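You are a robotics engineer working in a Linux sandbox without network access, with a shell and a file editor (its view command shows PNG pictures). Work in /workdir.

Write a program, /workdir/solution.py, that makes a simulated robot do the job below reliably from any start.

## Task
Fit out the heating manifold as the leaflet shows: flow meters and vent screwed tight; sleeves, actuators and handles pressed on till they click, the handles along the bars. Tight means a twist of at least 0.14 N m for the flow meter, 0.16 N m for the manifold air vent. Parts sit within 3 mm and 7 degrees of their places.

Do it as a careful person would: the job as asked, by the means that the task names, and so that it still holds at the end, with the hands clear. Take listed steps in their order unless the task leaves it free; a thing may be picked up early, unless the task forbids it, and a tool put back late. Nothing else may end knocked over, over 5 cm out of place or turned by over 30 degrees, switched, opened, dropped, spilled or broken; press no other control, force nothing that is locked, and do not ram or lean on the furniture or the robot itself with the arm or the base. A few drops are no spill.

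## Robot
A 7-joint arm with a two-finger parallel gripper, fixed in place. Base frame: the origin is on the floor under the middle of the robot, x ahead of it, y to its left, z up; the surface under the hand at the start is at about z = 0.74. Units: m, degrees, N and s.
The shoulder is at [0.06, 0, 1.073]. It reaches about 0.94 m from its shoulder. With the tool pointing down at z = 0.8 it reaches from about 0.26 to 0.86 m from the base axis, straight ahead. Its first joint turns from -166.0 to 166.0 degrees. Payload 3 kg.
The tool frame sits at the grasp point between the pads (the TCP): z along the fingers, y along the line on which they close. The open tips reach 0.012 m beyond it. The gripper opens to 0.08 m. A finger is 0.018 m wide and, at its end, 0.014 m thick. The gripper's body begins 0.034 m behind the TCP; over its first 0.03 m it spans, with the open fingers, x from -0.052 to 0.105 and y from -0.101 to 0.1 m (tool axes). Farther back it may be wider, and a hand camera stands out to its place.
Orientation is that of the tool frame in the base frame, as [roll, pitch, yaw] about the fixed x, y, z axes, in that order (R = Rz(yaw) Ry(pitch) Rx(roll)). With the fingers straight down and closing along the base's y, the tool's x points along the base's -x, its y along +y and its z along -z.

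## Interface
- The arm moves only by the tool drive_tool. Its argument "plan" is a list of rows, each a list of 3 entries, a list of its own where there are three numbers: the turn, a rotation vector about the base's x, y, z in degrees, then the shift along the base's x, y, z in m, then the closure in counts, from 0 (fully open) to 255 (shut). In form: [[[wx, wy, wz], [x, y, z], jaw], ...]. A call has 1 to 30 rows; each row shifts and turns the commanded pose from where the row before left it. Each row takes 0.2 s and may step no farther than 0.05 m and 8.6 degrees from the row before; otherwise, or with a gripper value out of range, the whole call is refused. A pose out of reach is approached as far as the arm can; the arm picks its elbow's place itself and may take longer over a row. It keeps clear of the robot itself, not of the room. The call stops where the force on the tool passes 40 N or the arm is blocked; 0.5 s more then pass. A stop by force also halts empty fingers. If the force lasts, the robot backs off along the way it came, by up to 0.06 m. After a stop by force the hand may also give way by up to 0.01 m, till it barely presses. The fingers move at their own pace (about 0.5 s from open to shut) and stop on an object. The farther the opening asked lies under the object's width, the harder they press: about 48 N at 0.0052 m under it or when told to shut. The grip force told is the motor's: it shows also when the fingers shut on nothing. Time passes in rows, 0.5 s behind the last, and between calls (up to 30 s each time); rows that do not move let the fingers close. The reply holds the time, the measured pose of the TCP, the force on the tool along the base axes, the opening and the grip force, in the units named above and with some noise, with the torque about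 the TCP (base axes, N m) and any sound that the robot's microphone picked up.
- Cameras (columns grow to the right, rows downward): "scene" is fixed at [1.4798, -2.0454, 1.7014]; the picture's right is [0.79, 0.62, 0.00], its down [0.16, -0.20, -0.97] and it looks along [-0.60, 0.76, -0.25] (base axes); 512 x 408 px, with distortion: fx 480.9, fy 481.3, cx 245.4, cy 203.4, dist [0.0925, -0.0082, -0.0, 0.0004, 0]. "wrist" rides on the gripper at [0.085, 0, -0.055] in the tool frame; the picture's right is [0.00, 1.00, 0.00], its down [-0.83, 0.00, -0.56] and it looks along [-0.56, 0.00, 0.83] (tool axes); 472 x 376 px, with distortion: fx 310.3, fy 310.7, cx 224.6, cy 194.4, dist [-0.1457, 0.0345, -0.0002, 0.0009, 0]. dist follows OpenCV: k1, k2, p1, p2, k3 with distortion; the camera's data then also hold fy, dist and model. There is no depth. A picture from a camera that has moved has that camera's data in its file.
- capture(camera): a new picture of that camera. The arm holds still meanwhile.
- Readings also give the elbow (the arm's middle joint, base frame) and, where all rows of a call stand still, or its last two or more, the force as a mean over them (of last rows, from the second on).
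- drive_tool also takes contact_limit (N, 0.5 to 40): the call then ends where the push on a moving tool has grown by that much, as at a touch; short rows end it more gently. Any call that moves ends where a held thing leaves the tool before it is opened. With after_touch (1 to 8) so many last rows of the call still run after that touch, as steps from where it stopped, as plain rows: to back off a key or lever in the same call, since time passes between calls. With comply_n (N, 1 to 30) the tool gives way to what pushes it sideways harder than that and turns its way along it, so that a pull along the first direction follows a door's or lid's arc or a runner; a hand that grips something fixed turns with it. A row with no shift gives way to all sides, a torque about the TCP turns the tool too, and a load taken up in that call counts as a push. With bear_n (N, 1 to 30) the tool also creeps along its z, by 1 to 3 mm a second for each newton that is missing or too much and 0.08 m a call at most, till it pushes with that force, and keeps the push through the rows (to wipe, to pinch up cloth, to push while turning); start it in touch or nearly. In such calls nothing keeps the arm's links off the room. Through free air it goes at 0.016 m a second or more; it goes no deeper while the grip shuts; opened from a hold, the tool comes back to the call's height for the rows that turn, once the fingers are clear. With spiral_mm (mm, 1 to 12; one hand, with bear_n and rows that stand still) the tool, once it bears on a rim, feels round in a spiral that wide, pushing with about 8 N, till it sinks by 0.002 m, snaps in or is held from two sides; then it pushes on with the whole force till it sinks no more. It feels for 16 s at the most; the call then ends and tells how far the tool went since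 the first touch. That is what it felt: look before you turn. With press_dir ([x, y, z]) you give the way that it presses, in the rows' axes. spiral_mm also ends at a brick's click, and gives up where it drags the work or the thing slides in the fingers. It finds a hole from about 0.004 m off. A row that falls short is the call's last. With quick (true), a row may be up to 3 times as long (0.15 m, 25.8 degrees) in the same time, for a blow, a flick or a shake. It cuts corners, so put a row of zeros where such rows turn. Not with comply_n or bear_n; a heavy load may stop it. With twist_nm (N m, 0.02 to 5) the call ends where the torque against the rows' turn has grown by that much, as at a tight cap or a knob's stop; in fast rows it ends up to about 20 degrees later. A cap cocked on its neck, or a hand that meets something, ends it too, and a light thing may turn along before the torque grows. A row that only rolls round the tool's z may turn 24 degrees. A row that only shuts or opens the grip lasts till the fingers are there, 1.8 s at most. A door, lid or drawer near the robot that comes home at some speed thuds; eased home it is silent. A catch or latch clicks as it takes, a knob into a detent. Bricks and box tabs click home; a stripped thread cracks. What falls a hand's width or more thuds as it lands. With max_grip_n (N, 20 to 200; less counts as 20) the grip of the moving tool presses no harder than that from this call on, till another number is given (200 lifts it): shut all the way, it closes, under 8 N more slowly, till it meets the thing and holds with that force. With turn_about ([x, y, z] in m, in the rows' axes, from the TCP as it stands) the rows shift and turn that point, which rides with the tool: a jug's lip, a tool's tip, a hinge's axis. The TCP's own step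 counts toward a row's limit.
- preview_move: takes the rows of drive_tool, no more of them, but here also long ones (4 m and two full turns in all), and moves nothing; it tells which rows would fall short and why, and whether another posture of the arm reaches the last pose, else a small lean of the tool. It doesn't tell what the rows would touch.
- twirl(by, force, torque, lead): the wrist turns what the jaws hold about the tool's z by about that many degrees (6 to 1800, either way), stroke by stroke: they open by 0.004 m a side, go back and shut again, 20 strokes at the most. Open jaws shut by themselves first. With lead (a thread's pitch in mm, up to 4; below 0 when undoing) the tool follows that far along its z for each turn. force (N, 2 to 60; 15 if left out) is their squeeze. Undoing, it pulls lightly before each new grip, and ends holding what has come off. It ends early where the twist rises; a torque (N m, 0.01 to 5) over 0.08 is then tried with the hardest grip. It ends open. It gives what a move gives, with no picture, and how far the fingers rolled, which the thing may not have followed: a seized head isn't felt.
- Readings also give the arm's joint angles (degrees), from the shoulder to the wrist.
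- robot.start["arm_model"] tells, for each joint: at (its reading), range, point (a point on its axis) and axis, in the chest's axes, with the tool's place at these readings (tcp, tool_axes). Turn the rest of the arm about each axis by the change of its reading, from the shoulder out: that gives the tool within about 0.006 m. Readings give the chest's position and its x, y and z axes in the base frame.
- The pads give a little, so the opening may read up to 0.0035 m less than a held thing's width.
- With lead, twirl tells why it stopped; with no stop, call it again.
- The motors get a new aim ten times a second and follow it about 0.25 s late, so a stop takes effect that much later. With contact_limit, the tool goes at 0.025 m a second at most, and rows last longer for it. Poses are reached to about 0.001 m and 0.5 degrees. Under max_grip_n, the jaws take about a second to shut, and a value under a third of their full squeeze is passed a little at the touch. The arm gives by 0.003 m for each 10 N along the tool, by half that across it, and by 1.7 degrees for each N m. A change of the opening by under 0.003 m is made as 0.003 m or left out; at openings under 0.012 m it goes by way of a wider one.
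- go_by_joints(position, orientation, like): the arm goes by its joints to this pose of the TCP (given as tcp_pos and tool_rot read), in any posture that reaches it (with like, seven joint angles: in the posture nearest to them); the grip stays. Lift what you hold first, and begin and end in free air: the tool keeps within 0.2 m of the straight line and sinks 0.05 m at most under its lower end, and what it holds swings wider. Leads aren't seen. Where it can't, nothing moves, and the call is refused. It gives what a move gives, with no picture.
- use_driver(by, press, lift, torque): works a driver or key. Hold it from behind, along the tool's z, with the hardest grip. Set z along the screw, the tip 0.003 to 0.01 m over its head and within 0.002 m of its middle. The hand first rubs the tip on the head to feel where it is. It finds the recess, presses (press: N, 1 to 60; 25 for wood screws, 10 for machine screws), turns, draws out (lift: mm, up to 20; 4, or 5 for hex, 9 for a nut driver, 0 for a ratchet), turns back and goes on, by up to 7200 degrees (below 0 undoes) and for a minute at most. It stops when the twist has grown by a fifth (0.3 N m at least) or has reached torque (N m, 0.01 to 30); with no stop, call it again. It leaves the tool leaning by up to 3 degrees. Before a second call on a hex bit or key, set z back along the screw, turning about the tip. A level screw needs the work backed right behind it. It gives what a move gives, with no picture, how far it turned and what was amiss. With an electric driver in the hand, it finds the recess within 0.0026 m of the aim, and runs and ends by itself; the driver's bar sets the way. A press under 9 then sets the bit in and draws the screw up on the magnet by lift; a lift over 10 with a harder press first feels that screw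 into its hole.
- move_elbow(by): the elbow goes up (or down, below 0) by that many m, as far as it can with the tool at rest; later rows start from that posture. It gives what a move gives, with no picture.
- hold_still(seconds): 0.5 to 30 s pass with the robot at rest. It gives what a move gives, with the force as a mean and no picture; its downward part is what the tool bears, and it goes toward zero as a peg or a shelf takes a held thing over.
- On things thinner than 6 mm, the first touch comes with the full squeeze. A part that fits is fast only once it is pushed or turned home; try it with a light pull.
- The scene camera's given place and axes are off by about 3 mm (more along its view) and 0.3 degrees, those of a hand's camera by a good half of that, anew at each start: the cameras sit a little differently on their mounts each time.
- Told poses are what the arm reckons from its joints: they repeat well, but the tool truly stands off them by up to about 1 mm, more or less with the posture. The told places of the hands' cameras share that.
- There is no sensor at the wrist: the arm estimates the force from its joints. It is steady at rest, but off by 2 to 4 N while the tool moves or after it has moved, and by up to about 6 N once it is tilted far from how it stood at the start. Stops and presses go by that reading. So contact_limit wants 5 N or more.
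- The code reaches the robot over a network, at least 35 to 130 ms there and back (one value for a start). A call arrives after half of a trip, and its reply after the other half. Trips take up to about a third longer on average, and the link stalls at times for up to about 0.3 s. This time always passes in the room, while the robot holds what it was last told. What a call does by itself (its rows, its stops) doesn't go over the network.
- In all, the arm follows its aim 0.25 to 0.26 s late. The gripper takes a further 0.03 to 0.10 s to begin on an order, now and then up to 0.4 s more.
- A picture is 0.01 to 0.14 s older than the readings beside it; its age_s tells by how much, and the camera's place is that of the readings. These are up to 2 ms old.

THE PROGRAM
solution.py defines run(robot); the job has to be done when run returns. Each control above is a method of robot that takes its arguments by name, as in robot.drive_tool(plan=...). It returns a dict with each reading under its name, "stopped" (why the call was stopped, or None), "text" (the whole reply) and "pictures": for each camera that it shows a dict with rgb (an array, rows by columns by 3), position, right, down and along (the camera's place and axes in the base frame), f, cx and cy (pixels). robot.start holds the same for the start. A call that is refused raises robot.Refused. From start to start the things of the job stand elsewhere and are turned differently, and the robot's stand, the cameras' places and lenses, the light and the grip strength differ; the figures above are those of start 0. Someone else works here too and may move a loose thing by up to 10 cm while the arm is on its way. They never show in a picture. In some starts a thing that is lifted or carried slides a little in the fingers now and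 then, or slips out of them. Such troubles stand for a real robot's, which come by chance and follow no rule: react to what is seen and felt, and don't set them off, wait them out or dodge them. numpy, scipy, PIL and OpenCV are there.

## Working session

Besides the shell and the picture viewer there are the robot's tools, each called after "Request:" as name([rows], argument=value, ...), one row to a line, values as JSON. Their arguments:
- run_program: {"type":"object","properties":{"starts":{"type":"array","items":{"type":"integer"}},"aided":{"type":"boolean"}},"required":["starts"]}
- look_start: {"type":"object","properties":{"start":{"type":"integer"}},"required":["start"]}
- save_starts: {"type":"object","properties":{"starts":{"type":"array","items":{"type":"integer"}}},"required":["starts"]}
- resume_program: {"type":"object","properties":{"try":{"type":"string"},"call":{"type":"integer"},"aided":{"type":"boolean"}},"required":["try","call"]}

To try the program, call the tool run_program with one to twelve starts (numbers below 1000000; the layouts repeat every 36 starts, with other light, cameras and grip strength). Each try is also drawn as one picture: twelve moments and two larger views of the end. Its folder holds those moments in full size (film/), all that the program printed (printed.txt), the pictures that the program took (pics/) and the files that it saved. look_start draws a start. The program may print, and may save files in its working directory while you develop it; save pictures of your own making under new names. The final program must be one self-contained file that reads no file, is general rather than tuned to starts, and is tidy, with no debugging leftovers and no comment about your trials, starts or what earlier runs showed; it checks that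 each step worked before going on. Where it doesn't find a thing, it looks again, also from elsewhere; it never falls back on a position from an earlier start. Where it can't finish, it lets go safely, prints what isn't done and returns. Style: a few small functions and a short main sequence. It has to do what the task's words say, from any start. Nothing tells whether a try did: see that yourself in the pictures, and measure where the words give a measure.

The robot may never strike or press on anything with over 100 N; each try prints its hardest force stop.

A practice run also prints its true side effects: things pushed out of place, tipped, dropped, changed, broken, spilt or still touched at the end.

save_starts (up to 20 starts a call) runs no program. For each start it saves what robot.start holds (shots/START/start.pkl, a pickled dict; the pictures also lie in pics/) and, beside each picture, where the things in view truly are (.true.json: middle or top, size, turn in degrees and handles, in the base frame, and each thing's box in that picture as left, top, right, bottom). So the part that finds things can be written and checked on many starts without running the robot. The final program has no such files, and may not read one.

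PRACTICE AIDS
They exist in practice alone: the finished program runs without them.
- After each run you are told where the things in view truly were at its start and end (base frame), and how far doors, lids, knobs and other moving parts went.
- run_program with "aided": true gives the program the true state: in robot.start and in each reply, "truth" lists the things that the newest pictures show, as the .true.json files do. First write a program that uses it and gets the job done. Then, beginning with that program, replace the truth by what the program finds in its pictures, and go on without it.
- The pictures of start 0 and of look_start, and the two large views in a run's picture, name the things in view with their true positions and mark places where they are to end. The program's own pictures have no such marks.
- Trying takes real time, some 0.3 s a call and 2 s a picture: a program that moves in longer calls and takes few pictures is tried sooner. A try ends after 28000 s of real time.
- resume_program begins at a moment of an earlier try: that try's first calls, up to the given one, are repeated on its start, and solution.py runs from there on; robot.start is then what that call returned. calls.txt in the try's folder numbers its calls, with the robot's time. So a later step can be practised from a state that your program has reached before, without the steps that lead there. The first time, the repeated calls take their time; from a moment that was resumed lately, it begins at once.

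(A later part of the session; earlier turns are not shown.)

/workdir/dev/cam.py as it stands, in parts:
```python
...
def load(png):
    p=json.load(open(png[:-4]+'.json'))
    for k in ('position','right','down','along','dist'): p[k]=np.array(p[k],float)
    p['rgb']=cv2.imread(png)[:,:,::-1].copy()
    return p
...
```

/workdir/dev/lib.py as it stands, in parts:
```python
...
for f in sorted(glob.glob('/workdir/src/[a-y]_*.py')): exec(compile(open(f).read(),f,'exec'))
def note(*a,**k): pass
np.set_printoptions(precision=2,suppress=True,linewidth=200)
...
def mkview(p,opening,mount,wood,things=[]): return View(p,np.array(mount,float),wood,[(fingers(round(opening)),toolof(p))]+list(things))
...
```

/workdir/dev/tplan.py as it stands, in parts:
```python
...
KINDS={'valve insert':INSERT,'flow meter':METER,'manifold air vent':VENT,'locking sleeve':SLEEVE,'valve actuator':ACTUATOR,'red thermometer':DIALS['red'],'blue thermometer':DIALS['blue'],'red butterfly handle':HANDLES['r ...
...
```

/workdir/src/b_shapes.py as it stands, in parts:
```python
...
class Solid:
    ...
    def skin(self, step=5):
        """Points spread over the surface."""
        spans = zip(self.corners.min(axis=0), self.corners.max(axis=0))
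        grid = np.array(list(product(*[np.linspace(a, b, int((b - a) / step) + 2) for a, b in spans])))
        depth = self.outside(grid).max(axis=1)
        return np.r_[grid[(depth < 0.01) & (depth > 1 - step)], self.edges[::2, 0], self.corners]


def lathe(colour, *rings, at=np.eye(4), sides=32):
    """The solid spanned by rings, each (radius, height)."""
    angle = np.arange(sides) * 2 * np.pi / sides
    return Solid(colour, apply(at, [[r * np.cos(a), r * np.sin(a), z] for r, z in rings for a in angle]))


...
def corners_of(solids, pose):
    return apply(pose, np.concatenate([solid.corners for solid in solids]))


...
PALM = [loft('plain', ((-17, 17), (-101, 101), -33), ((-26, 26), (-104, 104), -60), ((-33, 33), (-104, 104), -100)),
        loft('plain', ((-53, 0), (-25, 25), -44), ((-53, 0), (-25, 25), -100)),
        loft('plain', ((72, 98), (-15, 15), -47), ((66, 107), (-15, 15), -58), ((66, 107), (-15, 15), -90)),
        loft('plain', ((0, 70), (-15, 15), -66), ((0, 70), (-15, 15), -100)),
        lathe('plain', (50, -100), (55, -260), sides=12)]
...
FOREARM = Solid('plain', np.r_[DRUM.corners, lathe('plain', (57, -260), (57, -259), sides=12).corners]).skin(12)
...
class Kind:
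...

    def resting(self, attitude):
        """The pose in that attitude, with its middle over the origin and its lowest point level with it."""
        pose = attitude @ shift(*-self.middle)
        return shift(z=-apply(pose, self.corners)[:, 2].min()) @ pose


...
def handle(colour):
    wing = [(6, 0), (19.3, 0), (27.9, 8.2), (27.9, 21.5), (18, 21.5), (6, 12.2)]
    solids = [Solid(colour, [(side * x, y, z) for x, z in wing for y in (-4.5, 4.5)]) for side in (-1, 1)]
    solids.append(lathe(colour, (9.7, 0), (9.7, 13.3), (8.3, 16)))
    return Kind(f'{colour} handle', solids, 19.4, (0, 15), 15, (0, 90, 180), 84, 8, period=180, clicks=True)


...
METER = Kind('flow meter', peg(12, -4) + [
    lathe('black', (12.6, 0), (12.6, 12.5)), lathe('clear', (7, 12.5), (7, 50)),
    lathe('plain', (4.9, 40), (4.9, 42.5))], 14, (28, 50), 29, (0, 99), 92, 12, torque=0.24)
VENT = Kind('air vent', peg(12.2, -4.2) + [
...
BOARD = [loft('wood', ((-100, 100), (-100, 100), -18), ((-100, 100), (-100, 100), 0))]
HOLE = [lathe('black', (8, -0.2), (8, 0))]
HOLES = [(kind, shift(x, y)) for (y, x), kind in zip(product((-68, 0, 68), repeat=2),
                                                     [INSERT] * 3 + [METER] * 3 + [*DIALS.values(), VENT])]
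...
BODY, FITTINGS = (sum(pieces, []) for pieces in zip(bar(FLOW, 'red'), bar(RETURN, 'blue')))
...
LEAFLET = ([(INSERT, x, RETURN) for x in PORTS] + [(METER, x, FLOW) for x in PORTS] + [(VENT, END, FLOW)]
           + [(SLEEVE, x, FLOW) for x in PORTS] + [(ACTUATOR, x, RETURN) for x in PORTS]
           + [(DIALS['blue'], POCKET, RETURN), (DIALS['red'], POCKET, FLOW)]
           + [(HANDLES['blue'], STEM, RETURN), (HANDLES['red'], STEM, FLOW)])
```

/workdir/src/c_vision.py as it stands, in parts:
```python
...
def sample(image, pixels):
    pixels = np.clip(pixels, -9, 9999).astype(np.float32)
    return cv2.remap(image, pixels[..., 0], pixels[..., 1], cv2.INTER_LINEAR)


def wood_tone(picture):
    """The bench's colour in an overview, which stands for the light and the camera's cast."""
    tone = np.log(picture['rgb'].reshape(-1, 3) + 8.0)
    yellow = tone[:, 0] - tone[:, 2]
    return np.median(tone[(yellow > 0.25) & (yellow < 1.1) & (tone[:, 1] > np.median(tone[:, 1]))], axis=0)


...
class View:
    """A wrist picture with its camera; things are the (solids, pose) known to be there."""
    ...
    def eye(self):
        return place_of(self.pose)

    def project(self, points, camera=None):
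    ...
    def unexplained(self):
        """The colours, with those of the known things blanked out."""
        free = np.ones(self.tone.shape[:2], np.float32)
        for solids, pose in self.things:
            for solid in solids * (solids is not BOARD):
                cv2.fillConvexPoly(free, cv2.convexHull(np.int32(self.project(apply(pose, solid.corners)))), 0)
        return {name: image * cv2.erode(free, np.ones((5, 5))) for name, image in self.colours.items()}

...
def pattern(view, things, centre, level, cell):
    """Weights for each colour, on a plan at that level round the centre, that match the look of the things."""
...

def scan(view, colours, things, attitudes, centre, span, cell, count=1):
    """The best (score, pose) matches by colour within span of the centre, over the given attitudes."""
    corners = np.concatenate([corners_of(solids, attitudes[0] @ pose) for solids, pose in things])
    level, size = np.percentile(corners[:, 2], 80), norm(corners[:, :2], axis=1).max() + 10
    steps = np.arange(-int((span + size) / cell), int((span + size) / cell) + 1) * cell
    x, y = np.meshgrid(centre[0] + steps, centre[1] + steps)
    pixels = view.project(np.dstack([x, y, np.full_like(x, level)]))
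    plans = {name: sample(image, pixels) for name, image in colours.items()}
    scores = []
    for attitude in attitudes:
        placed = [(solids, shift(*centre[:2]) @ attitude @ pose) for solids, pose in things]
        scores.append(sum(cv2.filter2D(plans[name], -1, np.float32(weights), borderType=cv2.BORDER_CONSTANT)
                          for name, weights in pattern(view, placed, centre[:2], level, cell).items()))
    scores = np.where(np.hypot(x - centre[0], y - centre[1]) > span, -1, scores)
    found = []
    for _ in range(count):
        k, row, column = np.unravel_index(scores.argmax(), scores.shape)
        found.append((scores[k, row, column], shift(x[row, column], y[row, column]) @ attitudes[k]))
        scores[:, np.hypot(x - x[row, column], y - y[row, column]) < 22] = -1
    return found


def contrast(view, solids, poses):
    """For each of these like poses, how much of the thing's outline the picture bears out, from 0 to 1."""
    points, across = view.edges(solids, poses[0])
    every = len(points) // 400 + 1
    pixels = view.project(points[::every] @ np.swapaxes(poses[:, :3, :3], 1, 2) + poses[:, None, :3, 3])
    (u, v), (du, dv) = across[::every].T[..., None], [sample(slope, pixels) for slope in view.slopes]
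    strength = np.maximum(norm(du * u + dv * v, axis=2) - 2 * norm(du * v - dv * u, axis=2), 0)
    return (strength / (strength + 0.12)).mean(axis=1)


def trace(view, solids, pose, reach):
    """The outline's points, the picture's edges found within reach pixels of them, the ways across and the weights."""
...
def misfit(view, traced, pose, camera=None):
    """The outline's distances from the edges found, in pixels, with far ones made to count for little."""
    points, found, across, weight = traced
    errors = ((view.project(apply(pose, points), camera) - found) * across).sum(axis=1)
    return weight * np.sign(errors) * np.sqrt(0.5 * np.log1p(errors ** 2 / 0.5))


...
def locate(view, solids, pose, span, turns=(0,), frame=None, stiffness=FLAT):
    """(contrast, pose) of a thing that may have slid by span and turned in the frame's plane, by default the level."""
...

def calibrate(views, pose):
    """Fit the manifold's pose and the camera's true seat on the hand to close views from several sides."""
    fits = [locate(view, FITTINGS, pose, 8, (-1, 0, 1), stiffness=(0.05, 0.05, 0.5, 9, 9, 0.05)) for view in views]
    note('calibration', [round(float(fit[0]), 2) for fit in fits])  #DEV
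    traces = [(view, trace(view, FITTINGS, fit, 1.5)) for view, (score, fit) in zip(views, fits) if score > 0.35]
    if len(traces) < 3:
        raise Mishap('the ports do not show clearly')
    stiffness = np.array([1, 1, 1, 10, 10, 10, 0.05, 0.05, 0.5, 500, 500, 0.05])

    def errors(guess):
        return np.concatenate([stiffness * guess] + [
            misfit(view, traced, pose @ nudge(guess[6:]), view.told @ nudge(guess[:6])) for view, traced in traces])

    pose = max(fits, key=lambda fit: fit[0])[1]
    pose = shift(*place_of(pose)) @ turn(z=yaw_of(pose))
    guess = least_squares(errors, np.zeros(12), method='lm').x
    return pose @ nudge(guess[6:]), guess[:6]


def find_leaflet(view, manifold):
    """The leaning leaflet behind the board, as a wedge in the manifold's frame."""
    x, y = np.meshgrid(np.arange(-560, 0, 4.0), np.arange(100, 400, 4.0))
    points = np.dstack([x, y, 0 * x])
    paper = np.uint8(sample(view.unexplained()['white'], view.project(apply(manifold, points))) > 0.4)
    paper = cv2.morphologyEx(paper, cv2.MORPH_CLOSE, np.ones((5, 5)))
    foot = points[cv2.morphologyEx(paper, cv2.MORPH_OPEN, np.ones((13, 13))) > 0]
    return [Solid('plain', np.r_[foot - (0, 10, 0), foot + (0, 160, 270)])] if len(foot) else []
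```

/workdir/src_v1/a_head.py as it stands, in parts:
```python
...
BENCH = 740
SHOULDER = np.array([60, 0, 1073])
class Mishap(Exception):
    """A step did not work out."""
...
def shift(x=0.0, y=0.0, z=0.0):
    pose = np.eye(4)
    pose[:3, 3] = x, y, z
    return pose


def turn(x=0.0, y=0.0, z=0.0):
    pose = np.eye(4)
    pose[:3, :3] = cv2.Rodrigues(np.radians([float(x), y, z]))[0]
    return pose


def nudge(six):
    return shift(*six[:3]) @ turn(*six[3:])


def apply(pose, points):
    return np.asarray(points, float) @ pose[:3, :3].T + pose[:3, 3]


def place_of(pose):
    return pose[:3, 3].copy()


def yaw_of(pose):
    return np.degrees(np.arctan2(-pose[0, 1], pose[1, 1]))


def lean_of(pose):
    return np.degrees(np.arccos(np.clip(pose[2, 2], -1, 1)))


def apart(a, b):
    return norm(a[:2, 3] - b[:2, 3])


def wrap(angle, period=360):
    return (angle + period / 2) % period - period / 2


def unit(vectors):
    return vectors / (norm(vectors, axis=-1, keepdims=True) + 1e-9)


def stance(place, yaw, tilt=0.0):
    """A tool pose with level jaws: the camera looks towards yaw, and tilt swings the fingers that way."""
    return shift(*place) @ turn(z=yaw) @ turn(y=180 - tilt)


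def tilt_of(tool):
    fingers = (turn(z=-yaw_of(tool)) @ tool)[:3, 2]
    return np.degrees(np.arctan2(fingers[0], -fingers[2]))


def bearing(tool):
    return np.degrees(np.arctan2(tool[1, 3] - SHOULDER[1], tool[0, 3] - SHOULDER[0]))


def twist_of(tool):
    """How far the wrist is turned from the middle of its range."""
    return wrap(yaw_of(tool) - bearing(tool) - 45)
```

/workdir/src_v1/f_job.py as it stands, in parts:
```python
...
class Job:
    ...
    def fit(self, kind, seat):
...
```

```bash
cd /workdir && python3 - <<'EOF'
s=open('src/a_head.py').read()
s=s.replace('''def lean_of(pose):''','''def heading(vector):
    return np.degrees(np.arctan2(vector[1], vector[0]))


def lean_of(pose):''')
s=s.replace('''    return np.degrees(np.arctan2(tool[1, 3] - SHOULDER[1], tool[0, 3] - SHOULDER[0]))''','''    return heading(place_of(tool) - SHOULDER)''')
s=s.replace('''    return np.degrees(np.arctan2(-pose[0, 1], pose[1, 1]))''','''    return heading((pose[1, 1], -pose[0, 1]))''')
s=s.replace('''def yaw_of(pose):
    return heading((pose[1, 1], -pose[0, 1]))


def heading(vector):
    return np.degrees(np.arctan2(vector[1], vector[0]))
''','''def heading(vector):
    return np.degrees(np.arctan2(vector[1], vector[0]))


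def yaw_of(pose):
    return heading((pose[1, 1], -pose[0, 1]))
''')
s=s.replace('''    return np.degrees(np.arctan2(fingers[0], -fingers[2]))''','''    return heading((-fingers[2], fingers[0]))''')
open('src/a_head.py','w').write(s)

s=open('src/b_shapes.py').read()
s=s.replace("lathe('black', (12.6, 0), (12.6, 12.5)), lathe('clear', (7, 12.5), (7, 50)),\n    lathe('plain', (4.9, 40), (4.9, 42.5))]","lathe('black', (12.2, 0), (12.2, 13.3)), lathe('clear', (7, 13.3), (7, 50)),\n    lathe('plain', (4.3, 39.5), (4.3, 42.5))]")
s=s.replace("19.4, (0, 15), 15,","19.4, (7, 16), 15,")
s=s.replace('''    def resting(self, attitude):
        """The pose in that attitude, with its middle over the origin and its lowest point level with it."""
        pose = attitude @ shift(*-self.middle)
        return shift(z=-apply(pose, self.corners)[:, 2].min()) @ pose
''','''    def grounding(self, pose):
        """The shift that brings a part so posed to rest on the origin."""
        return shift(*-apply(pose, self.middle)[:2], -apply(pose, self.corners)[:, 2].min())


@dataclass(eq=False)
class Part:
    kind: Kind
    pose: np.ndarray

    @property
    def middle(self):
        return apply(self.pose, self.kind.middle)

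    def distance(self, point):
        return norm((self.middle - point)[:2])
''')
open('src/b_shapes.py','w').write(s)

s=open('src/c_vision.py').read()
a=s.index("def scan("); b=s.index("def contrast(")
s=s[:a]+'''def scan(view, colours, things, attitudes, centre, span, cell, count=1):
    """The best (score, pose) matches by colour within span of the centre, over the given attitudes."""
    level = np.percentile([z for solids, pose in things for z in corners_of(solids, attitudes[0] @ pose)[:, 2]], 80)
    patterns = [pattern(view, [(solids, shift(*centre[:2]) @ attitude @ pose) for solids, pose in things],
                        centre[:2], level, cell) for attitude in attitudes]
    half = int(span / cell) + max(len(weights) for each in patterns for weights in each.values()) // 2
    x, y = np.meshgrid(*[middle + np.arange(-half, half + 1) * cell for middle in centre[:2]])
    pixels = view.project(np.dstack([x, y, np.full_like(x, level)]))
    plans = {name: sample(image, pixels) for name, image in colours.items()}
    scores = [sum(cv2.filter2D(plans[name], -1, np.float32(weights)) for name, weights in each.items())
              for each in patterns]
    scores = np.where(np.hypot(x - centre[0], y - centre[1]) > span, -1, scores)
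    found = []
    for _ in range(count):
        k, row, column = np.unravel_index(scores.argmax(), scores.shape)
        found.append((scores[k, row, column], shift(x[row, column], y[row, column]) @ attitudes[k]))
        scores[:, np.hypot(x - x[row, column], y - y[row, column]) < 22] = -1
    return found


'''+s[b:]
a=s.index("def calibrate("); b=s.index("def find_leaflet(")
s=s[:a]+'''def attitudes_of(kind, lean, level):
    """The poses, over the origin, of a part that rests with this lean on a surface at that level."""
    rest = shift(z=level) @ kind.grounding(turn(x=lean)) @ turn(x=lean)
    return [turn(z=yaw) @ rest for yaw in range(0, 360 if lean % 180 else kind.period or 1, 15)]


def match(view, kind, attitudes, place, span):
    """(score, part): how well the colours and edges near the place bear out a part in one of these attitudes."""
    thing = [(kind.solids, np.eye(4))]
    part = Part(kind, scan(view, view.colours, thing, attitudes, place, span, 1.5)[0][1])
    turns = np.arange(0, 360 if 9 < lean_of(part.pose) < 171 else kind.period or 1, 7.5)
    try:
        edges, part.pose = locate(view, kind.solids, part.pose, 4, turns, shift(*part.middle))
    except Mishap:
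        return 0, part
    colour = scan(view, view.colours, thing, [shift(*-part.middle[:2]) @ part.pose], part.middle, 1.5, 1.5)[0][0]
    part.scores = colour, edges  #DEV
    return colour + 2 * edges, part


def calibrate(views, pose):
    """Fit the manifold's pose and the camera's true seat on the hand to close views from several sides."""
    fits = [locate(view, FITTINGS, pose, 8, (-1, 0, 1), stiffness=(0.05, 0.05, 0.5, 9, 9, 0.05)) for view in views]
    note('calibration', [round(float(fit[0]), 2) for fit in fits])  #DEV
    traces = [(view, trace(view, FITTINGS, fit, 1.5)) for view, (score, fit) in zip(views, fits) if score > 0.35]
    if len(traces) < 3:
        raise Mishap('the ports do not show clearly')
    stiffness = np.array([1, 1, 1, 10, 10, 10, 0.05, 0.05, 50, 500, 500, 0.05])

    def errors(guess):
        return np.concatenate([stiffness * guess] + [
            misfit(view, traced, pose @ nudge(guess[6:]), view.told @ nudge(guess[:6])) for view, traced in traces])

    pose = max(fits, key=lambda fit: fit[0])[1]
    pose = shift(*pose[:2, 3], BENCH) @ turn(z=yaw_of(pose))
    guess = least_squares(errors, np.zeros(12), method='lm').x
    return pose @ nudge(guess[6:]), guess[:6]


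'''+s[b:]
open('src/c_vision.py','w').write(s)
EOF
cat > src/d_plan.py <<'EOF'


# ---------------------------------------------------------------- planning

UPPER_ARM, LOWER_ARM, HAND = (82.5, 316), (-82.5, 384), (88, 207)       # across and along each link
MARGINS = {9: 0, 5: 12, 2: 40}      # room left round the hand, and what it costs to have so little
TILTS = (0, -10, -20, -30, -40, -45, -50, -55, 10)
SPOTS = sorted(product(range(-150, 151, 75), (-185, -250)), key=lambda spot: abs(spot[0]) / 4 - spot[1])
DETOUR = 300        # the cost of putting a part down on the way


def posture(tool):
    """(joint angles, the wrist's pose) with the elbow at its highest, or None if the tool is out of reach."""
    spin, fingers = np.radians(np.arange(-110, 111)), tool[:3, 2]
    side = np.cross((0, 0, 1), place_of(tool) - SHOULDER)
    side = unit(side - fingers * (side @ fingers))
    hinges = np.outer(np.cos(spin), side) + np.outer(np.sin(spin), np.cross(fingers, side))
    wrists = apply(tool, (0, 0, -HAND[1])) + HAND[0] * np.cross(hinges, fingers) - SHOULDER
    reach, swing = norm(wrists, axis=1), np.arctan2(wrists[:, 1], wrists[:, 0])

    def slope(link, other, way):
        corner = (norm(link) ** 2 + reach ** 2 - norm(other) ** 2) / (2 * norm(link) * reach)
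        return np.arccos(wrists[:, 2] / reach) + way * np.arccos(np.clip(corner, -1, 1)) - np.arctan2(*link)

    upper, lower = slope(UPPER_ARM, LOWER_ARM, -1), slope(LOWER_ARM, UPPER_ARM, 1)
    forearms = np.c_[np.sin(lower) * np.cos(swing), np.sin(lower) * np.sin(swing), np.cos(lower)]
    skew = np.abs((forearms * hinges).sum(axis=1))
    k = np.argmin(skew + 0.004 * np.abs(spin))
    wrist = np.eye(4)
    wrist[:3] = np.transpose([np.cross(hinges[k], forearms[k]), hinges[k], forearms[k], wrists[k] + SHOULDER])
    swing, upper, lower = np.degrees([swing[k], upper[k], lower[k]])
    roll, hand = inv(turn(z=swing) @ turn(y=lower)) @ wrist, inv(wrist) @ tool
    bend, twist = heading(hand[2::-2, 2]), wrap(heading(hand[1, 1::-1]) + 45)
    if skew[k] < 0.02 and 260 < reach[k] < 714 and -25 < bend < 165 and abs(twist) < 150 and abs(twist_of(tool)) < 150:
        return np.array([swing, upper, 0, lower - upper, heading(roll[:, 0]), bend, twist - 45]), wrist
    return None


@lru_cache
def hand_points(opening):
    return np.concatenate([solid.skin() for solid in fingers(opening) + PALM])


class Terrain:
    """How high things stand, on a plan of the bench with a cell for each mm."""

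    def __init__(self, things, manifold):
        self.corner = np.round(place_of(manifold)[:2]) - 700
        heights = np.full((1400, 1400), BENCH, np.float32)
        for solid, pose in [(solid, pose) for solids, pose in things for solid in solids]:
            cells = self.cells(apply(pose, solid.corners))
            box = tuple(slice(low, high + 1) for low, high in zip(cells.min(axis=0), cells.max(axis=0)))
            planes = solid.planes @ inv(pose)
            rise = np.where(np.abs(planes[:, 2]) < 1e-4, 1e-4, planes[:, 2])
            levels = -((np.moveaxis(np.mgrid[box], 0, 2) + self.corner) @ planes[:, :2].T + planes[:, 3]) / rise
            top, bottom = levels[..., rise > 0].min(axis=2), levels[..., rise < 0].max(axis=2)
            heights[box] = np.maximum(heights[box], np.where(top >= bottom, top, 0))
        self.heights = {margin: cv2.dilate(heights, cv2.getStructuringElement(cv2.MORPH_ELLIPSE, (2 * margin + 1,) * 2))
                        for margin in MARGINS}
        patch = [(x, y, 3) for x, y in product(range(-36, 37, 9), repeat=2)]
        self.spots = [manifold @ shift(*spot) for spot in SPOTS if self.under(apply(manifold @ shift(*spot), patch), 9)]

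    def cells(self, points):
        return np.clip(np.round(points[:, :2] - self.corner).astype(int), 0, 1399)

    def under(self, points, margin):
        return (self.heights[margin][tuple(self.cells(points).T)] + 1.4 < points[:, 2]).all()

    def cost(self, tool, width):
        """(cost, opening) of coming straight down to this pose round a thing that wide; infinite without room."""
        for margin, cost in MARGINS.items():
            opening = min(round(width + 5 + 1.5 * margin), 80)
            if self.under(apply(tool, hand_points(opening)), margin):
                reached = posture(tool)
                if not reached or not self.under(apply(reached[1], FOREARM), 9):
                    break
                stretch = max(norm(place_of(reached[1]) - SHOULDER) - 690, 0)
                return cost + abs(twist_of(tool)) / 20 + abs(reached[0][4]) / 10 + stretch, opening
        return np.inf, 80

    def cheapest(self, ways, onward=lambda tool, width: 0):
        """(cost, tool pose, opening) of the best of these ways, each (cost, tool pose, width), given in rising order."""
        best = np.inf, None, 80
        for cost, tool, width in ways:
            if cost >= best[0]:
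                break
            extra, opening = self.cost(tool, width)
            if cost + extra < best[0] and cost + extra + onward(tool, width) < best[0]:
                best = cost + extra + onward(tool, width), tool, opening
        return best


def grasps(part):
    """The ways to hold a part between level jaws, the cheapest first."""
    kind, pose = part.kind, part.pose
    if abs(pose[2, 2]) > 0.9:
        spins = range(0, 360, 90 if kind.period == 180 else 10)
        yaws = {heading(pose[:, 0]) * bool(kind.period) + spin: abs(wrap(spin, kind.period or 10)) / 2 for spin in spins}
    else:
        yaws = {heading(pose[:, 2]) + spin: 0 for spin in (0, 180)}
    waist = apply(pose, [(0, 0, z) for z in range(*kind.waist)])
    ways = [(yaws[yaw] + 60 * bool(tilt) + abs(tilt) + 1.5 * abs(rise) + 2 * short, yaw, tilt, rise, short)
            for yaw, tilt, rise, short in product(yaws, TILTS, (9, 6, 3, 0, -4, -8, -12, -20), (0, 4, 8, 12))]
    for cost, yaw, tilt, rise, short in sorted(ways):
        tool = stance(apply(pose, (0, 0, kind.grip + rise)), yaw, tilt) @ shift(z=-short)
        x, _, z = apply(inv(tool), waist).T
        corners = apply(inv(tool) @ pose, kind.corners)
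        if np.sum((np.abs(x) < 7.5) & (-7.5 < z) & (z < 10.5)) > 5 and corners[:, 2].min() > -31:
            across_wings = kind.period == 180 and abs(tool[:3, 1] @ pose[:3, 0]) > 0.7
            yield cost, tool, np.ptp(corners[:, 1]) if across_wings else kind.width


def places(terrain, held, width, seat, lean_before):
    """The ways to put down a held part, the cheapest first: on its seat, or no less upright than it was on the bench."""
    kind, ways = held.kind, []
    slant = heading((stance((0, 0, 0), 0) @ held.pose)[2::-2, 2])
    if seat is not None and abs(slant) < (12 if kind.clicks else 48):
        for yaw in range(0, 360, kind.period or 15):
            ways.append((abs(slant), seat @ turn(z=yaw) @ inv(held.pose)))
    for lean, side, give in product(kind.leans, (1, -1), (0, 5, -5, 15, -15)):
        tilt = wrap(slant - side * lean + give)
        if -56 < tilt < 46 and lean < lean_before + 20 and (abs(give) < 9 or lean or kind.clicks) and (lean or side > 0):
            tool = kind.grounding(stance((0, 0, 0), 0, tilt) @ held.pose) @ stance((0, 0, 0), 0, tilt)
            if apply(tool, hand_points(80))[:, 2].min() > 1.4:
                cost = DETOUR + 3 * lean + 8 * abs(give)
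                ways += [(cost + rank, spot @ turn(z=yaw) @ tool)
                         for rank, spot in enumerate(terrain.spots) for yaw in range(0, 360, 30)]
    along = yaw_of(terrain.spots[0] if seat is None and terrain.spots else np.eye(4) if seat is None else seat)
    return sorted([(cost + abs(wrap(yaw_of(tool) - along, 180)) / 3, tool, width) for cost, tool in ways],
                  key=lambda way: way[0])


def plan(terrain, part, seat):
    """(cost, tool pose, opening) of the grasp that makes for the best move of the part."""
    known = {}

    def onward(tool, width):
        held = Part(part.kind, inv(tool) @ part.pose)
        key = *held.pose[:3, 2:].round(1).ravel(), round(width)
        if key not in known:
            known[key] = terrain.cheapest(places(terrain, held, width, seat, lean_of(part.pose)))[0]
        return known[key]

    return terrain.cheapest(grasps(part), onward)
EOF
python3 - <<'EOF'
s=open('/workdir/src/d_plan.py').read()
s=s.replace('''    along = yaw_of(terrain.spots[0] if seat is None and terrain.spots else np.eye(4) if seat is None else seat)
    return sorted([(cost + abs(wrap(yaw_of(tool) - along, 180)) / 3, tool, width) for cost, tool in ways],''','''    return sorted([(cost + abs(wrap(yaw_of(tool) - terrain.along, 180)) / 3, tool, width) for cost, tool in ways],''')
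s=s.replace('''        self.corner = np.round(place_of(manifold)[:2]) - 700
''','''        self.corner, self.along = np.round(place_of(manifold)[:2]) - 700, yaw_of(manifold)
''')
open('/workdir/src/d_plan.py','w').write(s)
EOF
cat > src/e_arm.py <<'EOF'


# ---------------------------------------------------------------- moving

CRUISE = BENCH + 230
SHUT = 255


def between(start, goal, step=45):
    """Poses along a straight line, with the wrist turning the way round that its range allows."""
    swing = twist_of(goal) - twist_of(start) + wrap(bearing(goal) - bearing(start))
    dip, way = tilt_of(goal) - tilt_of(start), place_of(goal) - place_of(start)
    count = int(max(norm(way) / step, np.hypot(swing, dip) / 7.5)) + 1
    return [stance(place_of(start) + way * share, yaw_of(start) + swing * share, tilt_of(start) + dip * share)
            for share in np.arange(1, count) / count] + [goal]


def raised(tool, level):
    return shift(z=max(level - tool[2, 3], 0)) @ tool


class Arm:
    """The robot, spoken to in poses."""

    def __init__(self, robot):
        self.robot, self.reply, self.jaw, self.clicked = robot, robot.start, 0, False
        if 'tcp_pos' not in self.reply: self.call('hold_still', seconds=0.5)  #DEV

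    @property
    def pose(self):
        pose = shift(*np.multiply(self.reply['tcp_pos'], 1000))
        pose[:3, :3] = Rotation.from_euler('xyz', self.reply['tool_rot'], degrees=True).as_matrix()
        return pose

    @property
    def opening(self):
        return self.reply['opening'] * 1000

    def off(self, goal):
        """How far the hand is from the goal, its turn counted in."""
        return max(norm(apply(self.pose, point) - apply(goal, point)) for point in ((0, 0, 0), (80, 0, 0), (0, 80, 0)))

    def call(self, control, **arguments):
        """Gives why the call was stopped, if it was."""
        try:
            self.reply = getattr(self.robot, control)(**arguments)
        except self.robot.Refused as refusal:
            return str(refusal)
        self.clicked |= any(sound in str(self.reply.get('heard')) for sound in ('snap', 'click'))
        return self.reply['stopped']

    def follow(self, poses, **options):
        rows = [[Rotation.from_matrix(b[:3, :3] @ a[:3, :3].T).as_rotvec(degrees=True).tolist(),
                 ((b - a)[:3, 3] / 1000).tolist(), self.jaw] for a, b in zip([self.pose] + poses, poses)]
        for first in range(0, len(rows), 30):
            stopped = self.call('drive_tool', plan=rows[first:first + 30], **options)
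            if stopped:
                return stopped
        return None

    def stay(self, rows=1, **options):
        return self.follow([self.pose] * rows, **options)

    def sweep(self, *goals):
        """Go through free air by straight lines, as far as the joints allow."""
        stopped = self.follow(sum((between(a, b) for a, b in zip((self.pose,) + goals, goals)), []))
        if stopped:
            raise Mishap(stopped)

    def move(self, *goals):
        self.sweep(*goals)
        if self.off(goals[-1]) > 4:
            self.sweep(goals[-1])
        if self.off(goals[-1]) > 8:
            raise Mishap('the arm fell short')

    def travel(self, goal):
        """Go over everything on the bench, and come down in the posture that the plans reckon with."""
        level = max(CRUISE, min(self.pose[2, 3], goal[2, 3]))
        over = raised(goal, level)
        self.sweep(raised(self.pose, level), over)
        reached = posture(over)
        if reached and (self.off(over) > 8 or np.abs(reached[0] - self.reply['joint angles'])[[2, 4]].max() > 15):
            angles = Rotation.from_matrix(over[:3, :3]).as_euler('xyz', degrees=True).tolist()
            self.call('go_by_joints', position=list(place_of(over) / 1000), orientation=angles, like=list(reached[0]))
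        self.move(*[over] * int(self.off(over) > 8), goal)

    def steady(self, goal):
        """Work off what the joints' friction has left of the way."""
        for _ in range(3):
            if apart(self.pose, goal) > 0.5:
                self.follow([goal])

    def feel(self, goal):
        """Go slowly till the first touch; gives how far above the goal that came."""
        self.follow(between(self.pose, goal, 4), contact_limit=7)
        return self.pose[2, 3] - goal[2, 3]

    def spread(self, opening):
        """Ask for this opening from the next move on."""
        self.jaw = round(SHUT * max(1 - opening / 80, 0))

    def grip(self):
        self.jaw = SHUT
        self.stay(max_grip_n=45)

    def release(self):
        self.spread(self.opening + 11)
        self.stay()

    def withdraw(self):
        """Go straight up, slowly at first."""
        stopped = self.follow(between(self.pose, shift(z=20) @ self.pose, 10))
        if stopped:
            raise Mishap(stopped)
        self.sweep(raised(self.pose, CRUISE))
EOF
cat > src/f_bench.py <<'EOF'


# ---------------------------------------------------------------- finding

CAMERA = shift(85, 0, -55) @ turn(y=-34.2)      # on the hand; its z is the line of sight
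OVERVIEWS = [(-370, -30), (200, 0), (0, -130), (20, 130), (330, -130), (300, 100), (-230, -150), (-200, 60)]
CLOSE_UPS = list(product((0, -150, 150, -300, 300, -450), (-210, -90, 30, 150)))
LIKELY = 1.3        # the least score of a match that is believed


def vantage(target, yaw, tilt, distance):
    """The tool pose that has the camera look at the target from that far."""
    return stance(target, yaw, tilt) @ turn(y=-34.2) @ shift(z=-distance) @ inv(CAMERA)


class Bench:
    """What is known of the things on the bench, and the looking that keeps it true."""

    def __init__(self, arm):
        self.arm, self.mount, self.wood = arm, np.zeros(6), None
        self.manifold, self.board, self.leaflet = None, None, []
        self.loose, self.fitted = [], []
        self.held = None        # a Part whose pose is in the tool's frame

    def things(self, without=()):
        things = [(BODY, self.manifold), (FITTINGS, self.manifold), (self.leaflet, self.manifold), (BOARD, self.board)]
        things += [(part.kind.solids, part.pose) for part in self.loose + self.fitted if part not in without]
        return [thing for thing in things if thing[1] is not None]

    def terrain(self, *without):
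        return Terrain(self.things(without), self.manifold)

    def to_do(self):
        """The parts that are still to be fitted, as they are to sit."""
        return [Part(kind, self.manifold @ shift(x, y, kind.level)) for kind, x, y in LEAFLET[len(self.fitted):]]

    def missing(self):
        """The kinds of the parts that are still needed and have not been found, each as often as it lacks."""
        kinds = [part.kind for part in self.to_do()]
        for part in self.loose:
            kinds.remove(part.kind)
        return kinds

    def level_at(self, point):
        on_board = self.board is not None and np.abs(apply(inv(self.board), point)[:2]).max() < 100
        return BENCH + 18 * on_board

    def look(self, *without):
        picture = self.arm.robot.capture(camera='wrist')['pictures']['wrist']
        if self.manifold is None:
            self.wood = wood_tone(picture)
        hand = [(fingers(round(self.arm.opening)), self.arm.pose)]
        if self.held:
            hand.append((self.held.kind.solids, self.arm.pose @ self.held.pose))
        return View(picture, self.mount, self.wood, hand + self.things(without))

    def views(self, lookouts):
        """Pictures from those lookouts that the arm gets to, each (point, yaw, tilt, distance) by the manifold."""
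        self.arm.spread(80)
        for point, yaw, tilt, distance in lookouts:
            tool = vantage(apply(self.manifold, point), yaw_of(self.manifold) + yaw, tilt, distance)
            if self.terrain().cost(tool, 80)[0] < np.inf:
                try:
                    self.arm.travel(tool)
                except Mishap as trouble:
                    print(f'A lookout is left out: {trouble}')
                    continue
                yield self.look()

    def find_manifold(self):
        attitudes = [shift(z=BENCH) @ turn(z=yaw) for yaw in range(0, 360, 5)]
        for side in (25, -15, 55, 5, 80, -45):
            middle = turn(z=side)[:3, 0] * 610 + (SHOULDER[0], 0, BENCH)
            self.arm.travel(vantage(middle, side, -15, 560))
            view = self.look()
            score, pose = scan(view, view.unexplained(), [(BODY + FITTINGS, np.eye(4))], attitudes, middle, 300, 5)[0]
            note('manifold', side, score, pose)  #DEV
            if score > 0.28:
                score, pose = locate(view, FITTINGS, pose, 14, range(-4, 5))
                note('manifold', score, pose)  #DEV
                if score > 0.3:
                    return pose
        raise Mishap('the manifold is not to be seen')

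    def measure_manifold(self):
        self.manifold = self.find_manifold()
        sides = (-20, 0, 0), (-50, 90, 0), (0, 90, -30), (-70, 180, 0), (30, 180, 0)
        views = list(self.views(((x, 0, 92), yaw, tilt, 185) for x, yaw, tilt in sides))
        self.manifold, self.mount = calibrate(views, self.manifold)
        note('measured', self.manifold, self.mount)  #DEV

    def find_board(self, view):
        things = [(kind.solids if kind in self.missing() else HOLE, hole) for kind, hole in HOLES]
        attitudes = [shift(z=BENCH + 18) @ turn(z=yaw) for yaw in range(0, 360, 3)]
        score, pose = scan(view, view.unexplained(), things, attitudes, view.eye, 220, 2.5)[0]
        note('board', score, pose)  #DEV
        if score > 0.2:
            self.board = pose
            view.things.append((BOARD, pose))

    def identify(self, view, part, trusted):
        """(score, part) of the best match near a part, which may lie any way up; a trusted pose is given the edge."""
        kind, place, fits = part.kind, part.middle, []
        if trusted:
            score, found = match(view, kind, [shift(*-place[:2]) @ part.pose], place, 10)
            fits.append((score + 0.15, found))
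        fits += [match(view, kind, attitudes_of(kind, lean, self.level_at(place)), place, 14) for lean in kind.leans]
        note('identify', kind.name, *['%d:%.2f' % (lean_of(p.pose), s) for s, p in fits], max(fits, key=lambda fit: fit[0])[1].pose, truth=kind)  #DEV
        return max(fits, key=lambda fit: fit[0])

    def sightings(self, view, kind):
        """Parts of this kind that the colours suggest where nothing is known to be."""
        colours, thing, found = view.unexplained(), [(kind.solids, np.eye(4))], []
        for lean, level in product(kind.leans, (BENCH, BENCH + 18)):
            found += [(score, Part(kind, pose), level) for score, pose in
                      scan(view, colours, thing, attitudes_of(kind, lean, level)[::2], view.eye, 340, 2.5, 5)]
        parts = []
        for score, part, level in sorted(found, key=lambda fit: -fit[0]):
            if score > 0.3 and level == self.level_at(part.middle) and all(p.distance(part.middle) > 20 for p in parts):
                parts.append(part)
        return parts

    def admit(self, view, fits):
        """Note the likely ones of these (score, part) matches, the best first."""
        for score, part in sorted(fits, key=lambda fit: -fit[0]):
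            if score > LIKELY and part.kind in self.missing() and all(
                    other.distance(part.middle) > 18 for other in self.loose):
                self.loose.append(part)
                view.things.append((part.kind.solids, part.pose))

    def study(self, view):
        """Note the parts in a view: on the next seat, in the board's holes, then anywhere else."""
        self.leaflet = self.leaflet or find_leaflet(view, self.manifold)
        if self.board is None:
            self.find_board(view)
        if self.board is not None:
            holes = [Part(kind, self.board @ hole) for kind, hole in HOLES if kind in self.missing()]
            self.admit(view, [match(view, part.kind, [shift(z=BENCH + 18)], part.middle, 8) for part in holes])
        self.admit(view, [self.identify(view, part, False)
                          for kind in dict.fromkeys(self.missing()) for part in self.sightings(view, kind)])

    def survey(self):
        """Find every part that is still to be fitted."""
        self.loose = []
        lookouts = [((x, y, 0), 180, -34.2, 420) for x, y in OVERVIEWS]
        for view in self.views(lookouts + [((x, y, 0), 135, -34.2, 330) for x, y in CLOSE_UPS]):
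            self.study(view)
            if not self.missing():
                return
EOF
rm src/f_job.py; cat > src/g_job.py <<'EOF'
EOF
cd dev && cat > tid.py <<'EOF'
# close-up identification: fallen and upright parts, all rests
from data import *
import pickle,random
class A: pass
LOG=[]
def note(*a,**k): LOG.append(a)
b=Bench(A()); rng=np.random.default_rng(1)
F=pickle.load(open('/tmp/fallen.pkl','rb')); F=[o for o in F if o['d']<260]
import collections; cnt=collections.Counter()
for o in F[int(sys.argv[1])::2]:
    k=KINDS[o['t']['name']]; lean=min(k.leans,key=lambda l:abs(l-o['t']['tilt']))
    cnt[k.name[-5:],lean]+=1
    if cnt[k.name[-5:],lean]>3: continue
    v=mkview(load(o['file']),o['opening'],o['mount'],o['wood']); c=np.array(o['t']['centre'])*1000
    t0=time.time(); s,p=b.identify(v,Part(k,shift(*c-k.middle+np.r_[rng.uniform(-5,5,2),0])),False)
    ax=p.pose[:3,2]; dy=wrap(heading(ax)-o['t']['yaw']-90,180) if lean%180 and lean!=43 else 0
    print(o['run'][-2:],o['n'],k.name,lean,'uv',o['uv'].round(),*LOG[-1][2:-1],'c/e',np.round(getattr(p,'scores',0),2),'err',(p.middle-c)[:2].round(1),'%.0f'%dy,'OK' if abs(lean_of(p.pose)-lean)<3 and s>LIKELY else 'BAD','%.1fs'%(time.time()-t0),flush=True)
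EOF
(python3 tid.py 0 > /tmp/i0.txt 2>&1 &); python3 tid.py 1 > /tmp/i1.txt 2>&1; sleep 8; cat /tmp/i0.txt /tmp/i1.txt | sort -k3,5
```

```text
                                                                 ~~~^^^^
                                                                 ~~~^^^^
    print(o['run'][-2:],o['n'],k.name,lean,'uv',o['uv'].round(),*LOG[-1][2:-1],'c/e',np.round(getattr(p,'scores',0),2),'err',(p.middle-c)[:2].round(1),'%.0f'%dy,'OK' if abs(lean_of(p.pose)-lean)<3 and s>LIKELY else 'BAD','%.1fs'%(time.time()-t0),flush=True)
    print(o['run'][-2:],o['n'],k.name,lean,'uv',o['uv'].round(),*LOG[-1][2:-1],'c/e',np.round(getattr(p,'scores',0),2),'err',(p.middle-c)[:2].round(1),'%.0f'%dy,'OK' if abs(lean_of(p.pose)-lean)<3 and s>LIKELY else 'BAD','%.1fs'%(time.time()-t0),flush=True)
IndexError: list index out of range
IndexError: list index out of range
  File "/workdir/dev/tid.py", line 17, in <module>
  File "/workdir/dev/tid.py", line 17, in <module>
Traceback (most recent call last):
Traceback (most recent call last):
```

```bash
cd /workdir/dev && sed -i 's/^def note(\*a,\*\*k): pass/LOG=[]\ndef note(*a,**k): LOG.append(a)/' lib.py && sed -i '/^LOG=\[\]/d; /^def note/d' tid.py && (python3 tid.py 0 > /tmp/i0.txt 2>&1 &); python3 tid.py 1 > /tmp/i1.txt 2>&1; sleep 8; cat /tmp/i0.txt /tmp/i1.txt | sort -k3,5
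```

```text
11 247 actuator 180 uv [ 68. 146.] 0:1.18 90:1.15 179:1.21 c/e [0.65 0.28] err [ 6.  -4.6] 0 BAD 0.4s
41 211 actuator 90 uv [291. 315.] 0:0.82 89:2.07 179:1.01 c/e [0.79 0.64] err [-0.1  0.1] -0 OK 0.4s
41 215 actuator 90 uv [ 66. 328.] 0:0.59 89:1.02 179:1.14 c/e [0.45 0.34] err [-4.1  3.4] 30 BAD 0.3s
41 218 actuator 90 uv [421. 254.] 0:0.90 89:1.96 179:1.22 c/e [0.75 0.6 ] err [-0.4  0.3] 1 OK 0.4s
46 207 actuator 90 uv [ 37. 261.] 0:0.97 89:2.10 179:1.11 c/e [0.79 0.66] err [0.1 0.3] 1 OK 0.4s
36 139 air vent 88 uv [134. 125.] 0:1.01 87:1.68 c/e [0.78 0.45] err [-0.3 -0.7] 2 OK 0.4s
36 153 air vent 88 uv [174. 247.] 0:0.62 87:0.82 c/e [0.46 0.18] err [-0.6 -0.3] 2 BAD 0.4s
41 134 air vent 88 uv [ 33. 142.] 0:0.84 87:1.94 c/e [0.82 0.56] err [ 0.4 -0.9] 1 OK 0.3s
41 147 air vent 88 uv [111. 271.] 0:0.59 87:1.66 c/e [0.58 0.54] err [ 0.2 -0.8] 1 OK 0.3s
41 162 air vent 88 uv [162. 261.] 0:0.93 87:1.56 c/e [0.52 0.52] err [-0.4 -0.9] 1 OK 0.3s
41 177 air vent 88 uv [295. 302.] 0:0.52 87:0.55 c/e [0.19 0.18] err [-9.9 -1.3] 2 BAD 0.3s
46 160 blue handle 90 uv [246.  87.] 0:0.97 90:2.38 179:0.95 c/e [0.87 0.75] err [ 0.3 -0.5] 0 OK 0.4s
46 176 blue handle 90 uv [358. 290.] 0:1.44 90:1.94 179:1.05 c/e [0.83 0.55] err [ 0.5 -0.1] 7 OK 0.4s
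46 193 blue handle 90 uv [326. 189.] 0:1.09 89:1.97 179:1.09 c/e [0.84 0.56] err [ 0.3 -0.5] 3 OK 0.5s
46 217 blue handle 90 uv [245.  35.] 0:1.03 90:1.86 179:1.13 c/e [0.78 0.54] err [ 0.1 -3.5] 0 OK 0.4s
41 199 blue thermometer 180 uv [143. 195.] 0:0.87 42:1.14 89:1.26 179:2.32 c/e [0.83 0.75] err [-0.2 -1. ] 0 OK 0.6s
41 202 blue thermometer 180 uv [149. 273.] 0:1.14 42:1.16 90:0.86 179:2.29 c/e [0.87 0.71] err [ 0.9 -1.1] 0 OK 0.6s
41 205 blue thermometer 180 uv [220. 203.] 0:0.90 42:1.13 90:1.23 179:2.30 c/e [0.83 0.73] err [-0.  -0.6] 0 OK 0.6s
36 125 blue thermometer 43 uv [443. 248.] 0:0.62 43:1.97 89:0.67 179:0.71 c/e [0.67 0.65] err [ 1.6 -5.8] 0 OK 0.5s
36 131 blue thermometer 43 uv [443. 247.] 0:0.65 43:1.97 89:0.74 179:0.70 c/e [0.67 0.65] err [ 1.5 -6.1] 0 OK 0.4s
41 105 blue thermometer 90 uv [322. 234.] 0:0.45 42:0.68 89:1.96 179:0.80 c/e [0.64 0.66] err [-0.7 -0.5] 1 OK 0.5s
41 162 blue thermometer 90 uv [146.  31.] 0:0.41 43:0.49 89:2.03 179:0.75 c/e [0.72 0.65] err [-0.1 -0.5] 1 OK 0.5s
41 177 blue thermometer 90 uv [181. 171.] 0:0.38 43:0.87 89:2.07 179:1.00 c/e [0.63 0.72] err [-0.6 -0.6] 0 OK 0.5s
36 139 flow meter 99 uv [165.  27.] 0:1.18 98:1.87 c/e [0.73 0.57] err [-0.3 -0.6] 13 OK 0.2s
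36 153 flow meter 99 uv [184. 142.] 0:1.09 98:1.47 c/e [0.6  0.44] err [-0.2 -0.9] 13 OK 0.3s
36 76 flow meter 99 uv [265. 243.] 0:0.83 99:0.64 c/e [0.34 0.24] err [-8.6 12.7] 69 BAD 0.3s
41 134 flow meter 99 uv [111. 257.] 0:1.20 98:1.77 c/e [0.72 0.53] err [ 0.1 -1. ] -8 OK 0.2s
46 118 flow meter 99 uv [161. 282.] 0:0.76 98:0.99 c/e [0.08 0.46] err [3.3 4.8] -2 BAD 0.3s
46 201 flow meter 99 uv [41. 68.] 0:0.74 99:1.26 c/e [0.57 0.34] err [-5.   3.4] -2 BAD 0.3s
11 347 red handle 90 uv [225. 234.] 0:0.94 90:2.05 179:0.94 c/e [0.91 0.57] err [ 0.2 -0.1] 0 OK 0.5s
11 368 red handle 90 uv [220. 237.] 0:1.00 90:2.06 179:0.92 c/e [0.92 0.57] err [ 0.3 -0.4] -0 OK 0.5s
41 177 red thermometer 180 uv [118. 257.] 0:1.05 43:1.11 90:1.32 179:2.27 c/e [0.91 0.68] err [-0.4 -0.6] 0 OK 0.5s
41 199 red thermometer 180 uv [123. 293.] 0:1.08 43:1.09 89:1.24 179:2.30 c/e [0.81 0.74] err [-0.4 -0.7] 0 OK 0.4s
41 205 red thermometer 180 uv [314. 269.] 0:1.03 42:1.07 89:1.33 179:2.32 c/e [0.91 0.71] err [-0.4 -0.1] 0 OK 0.6s
36 120 red thermometer 43 uv [253.  53.] 0:1.78 42:2.36 90:0.59 179:1.36 c/e [0.83 0.77] err [0.2 0.1] 0 OK 0.6s
36 153 sleeve 180 uv [259. 216.] 0:1.06 90:0.76 179:1.27 c/e [0.49 0.39] err [ 1.  -0.4] 0 BAD 0.3s
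47 138 sleeve 180 uv [368. 246.] 0:1.99 90:1.81 179:2.40 c/e [0.82 0.79] err [ 1.1 -0.3] 0 OK 0.3s
47 161 sleeve 180 uv [57. 85.] 0:2.02 90:1.89 179:2.32 c/e [0.74 0.79] err [ 0.6 -0.8] 0 OK 0.3s
47 166 sleeve 180 uv [ 89. 208.] 0:1.92 89:1.70 179:2.24 c/e [0.77 0.74] err [0.2 0.7] 0 OK 0.4s
47 173 sleeve 180 uv [178.  39.] 0:1.45 90:1.31 179:1.75 c/e [0.48 0.63] err [ 0.6 -0.3] 0 OK 0.3s
41 125 sleeve 90 uv [176. 247.] 0:0.87 89:1.88 179:1.08 c/e [0.67 0.6 ] err [-0.8 -0.3] -0 OK 0.3s
41 153 sleeve 90 uv [445. 224.] 0:0.63 89:1.69 179:0.84 c/e [0.48 0.6 ] err [-0.8 -0.6] 0 OK 0.2s
41 182 sleeve 90 uv [286. 165.] 0:0.89 89:1.42 179:0.84 c/e [0.73 0.35] err [-3.7  1.3] 3 OK 0.4s
46 165 sleeve 90 uv [131. 256.] 0:1.33 89:2.05 179:1.68 c/e [0.67 0.69] err [ 0.4 -0.1] 1 OK 0.3s
46 176 sleeve 90 uv [147.  57.] 0:1.13 89:2.25 179:1.22 c/e [0.9  0.67] err [ 0.4 -0.2] -0 OK 0.3s
46 231 sleeve 90 uv [223. 291.] 0:1.12 89:2.37 179:1.29 c/e [0.94 0.72] err [ 0.6 -0.7] -0 OK 0.3s
41 199 valve insert 90 uv [222. 200.] 0:0.94 89:1.69 c/e [0.8  0.45] err [-0.5 -1.3] -0 OK 0.4s
41 202 valve insert 90 uv [222. 288.] 0:1.03 89:1.58 c/e [0.78 0.4 ] err [ 0.3 -0.4] 0 OK 0.3s
41 205 valve insert 90 uv [259. 131.] 0:1.10 90:1.64 c/e [0.79 0.42] err [-0.7 -0.3] -0 OK 0.5s
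41 208 valve insert 90 uv [268. 231.] 0:1.09 89:1.70 c/e [0.81 0.44] err [ 0.  -0.5] -0 OK 0.3s
41 211 valve insert 90 uv [408. 245.] 0:1.15 89:1.90 c/e [0.88 0.51] err [-0.7 -1.8] -1 OK 0.3s
41 221 valve insert 90 uv [279.  91.] 0:1.17 90:1.70 c/e [0.82 0.44] err [0.  0.3] -0 OK 0.3s
```

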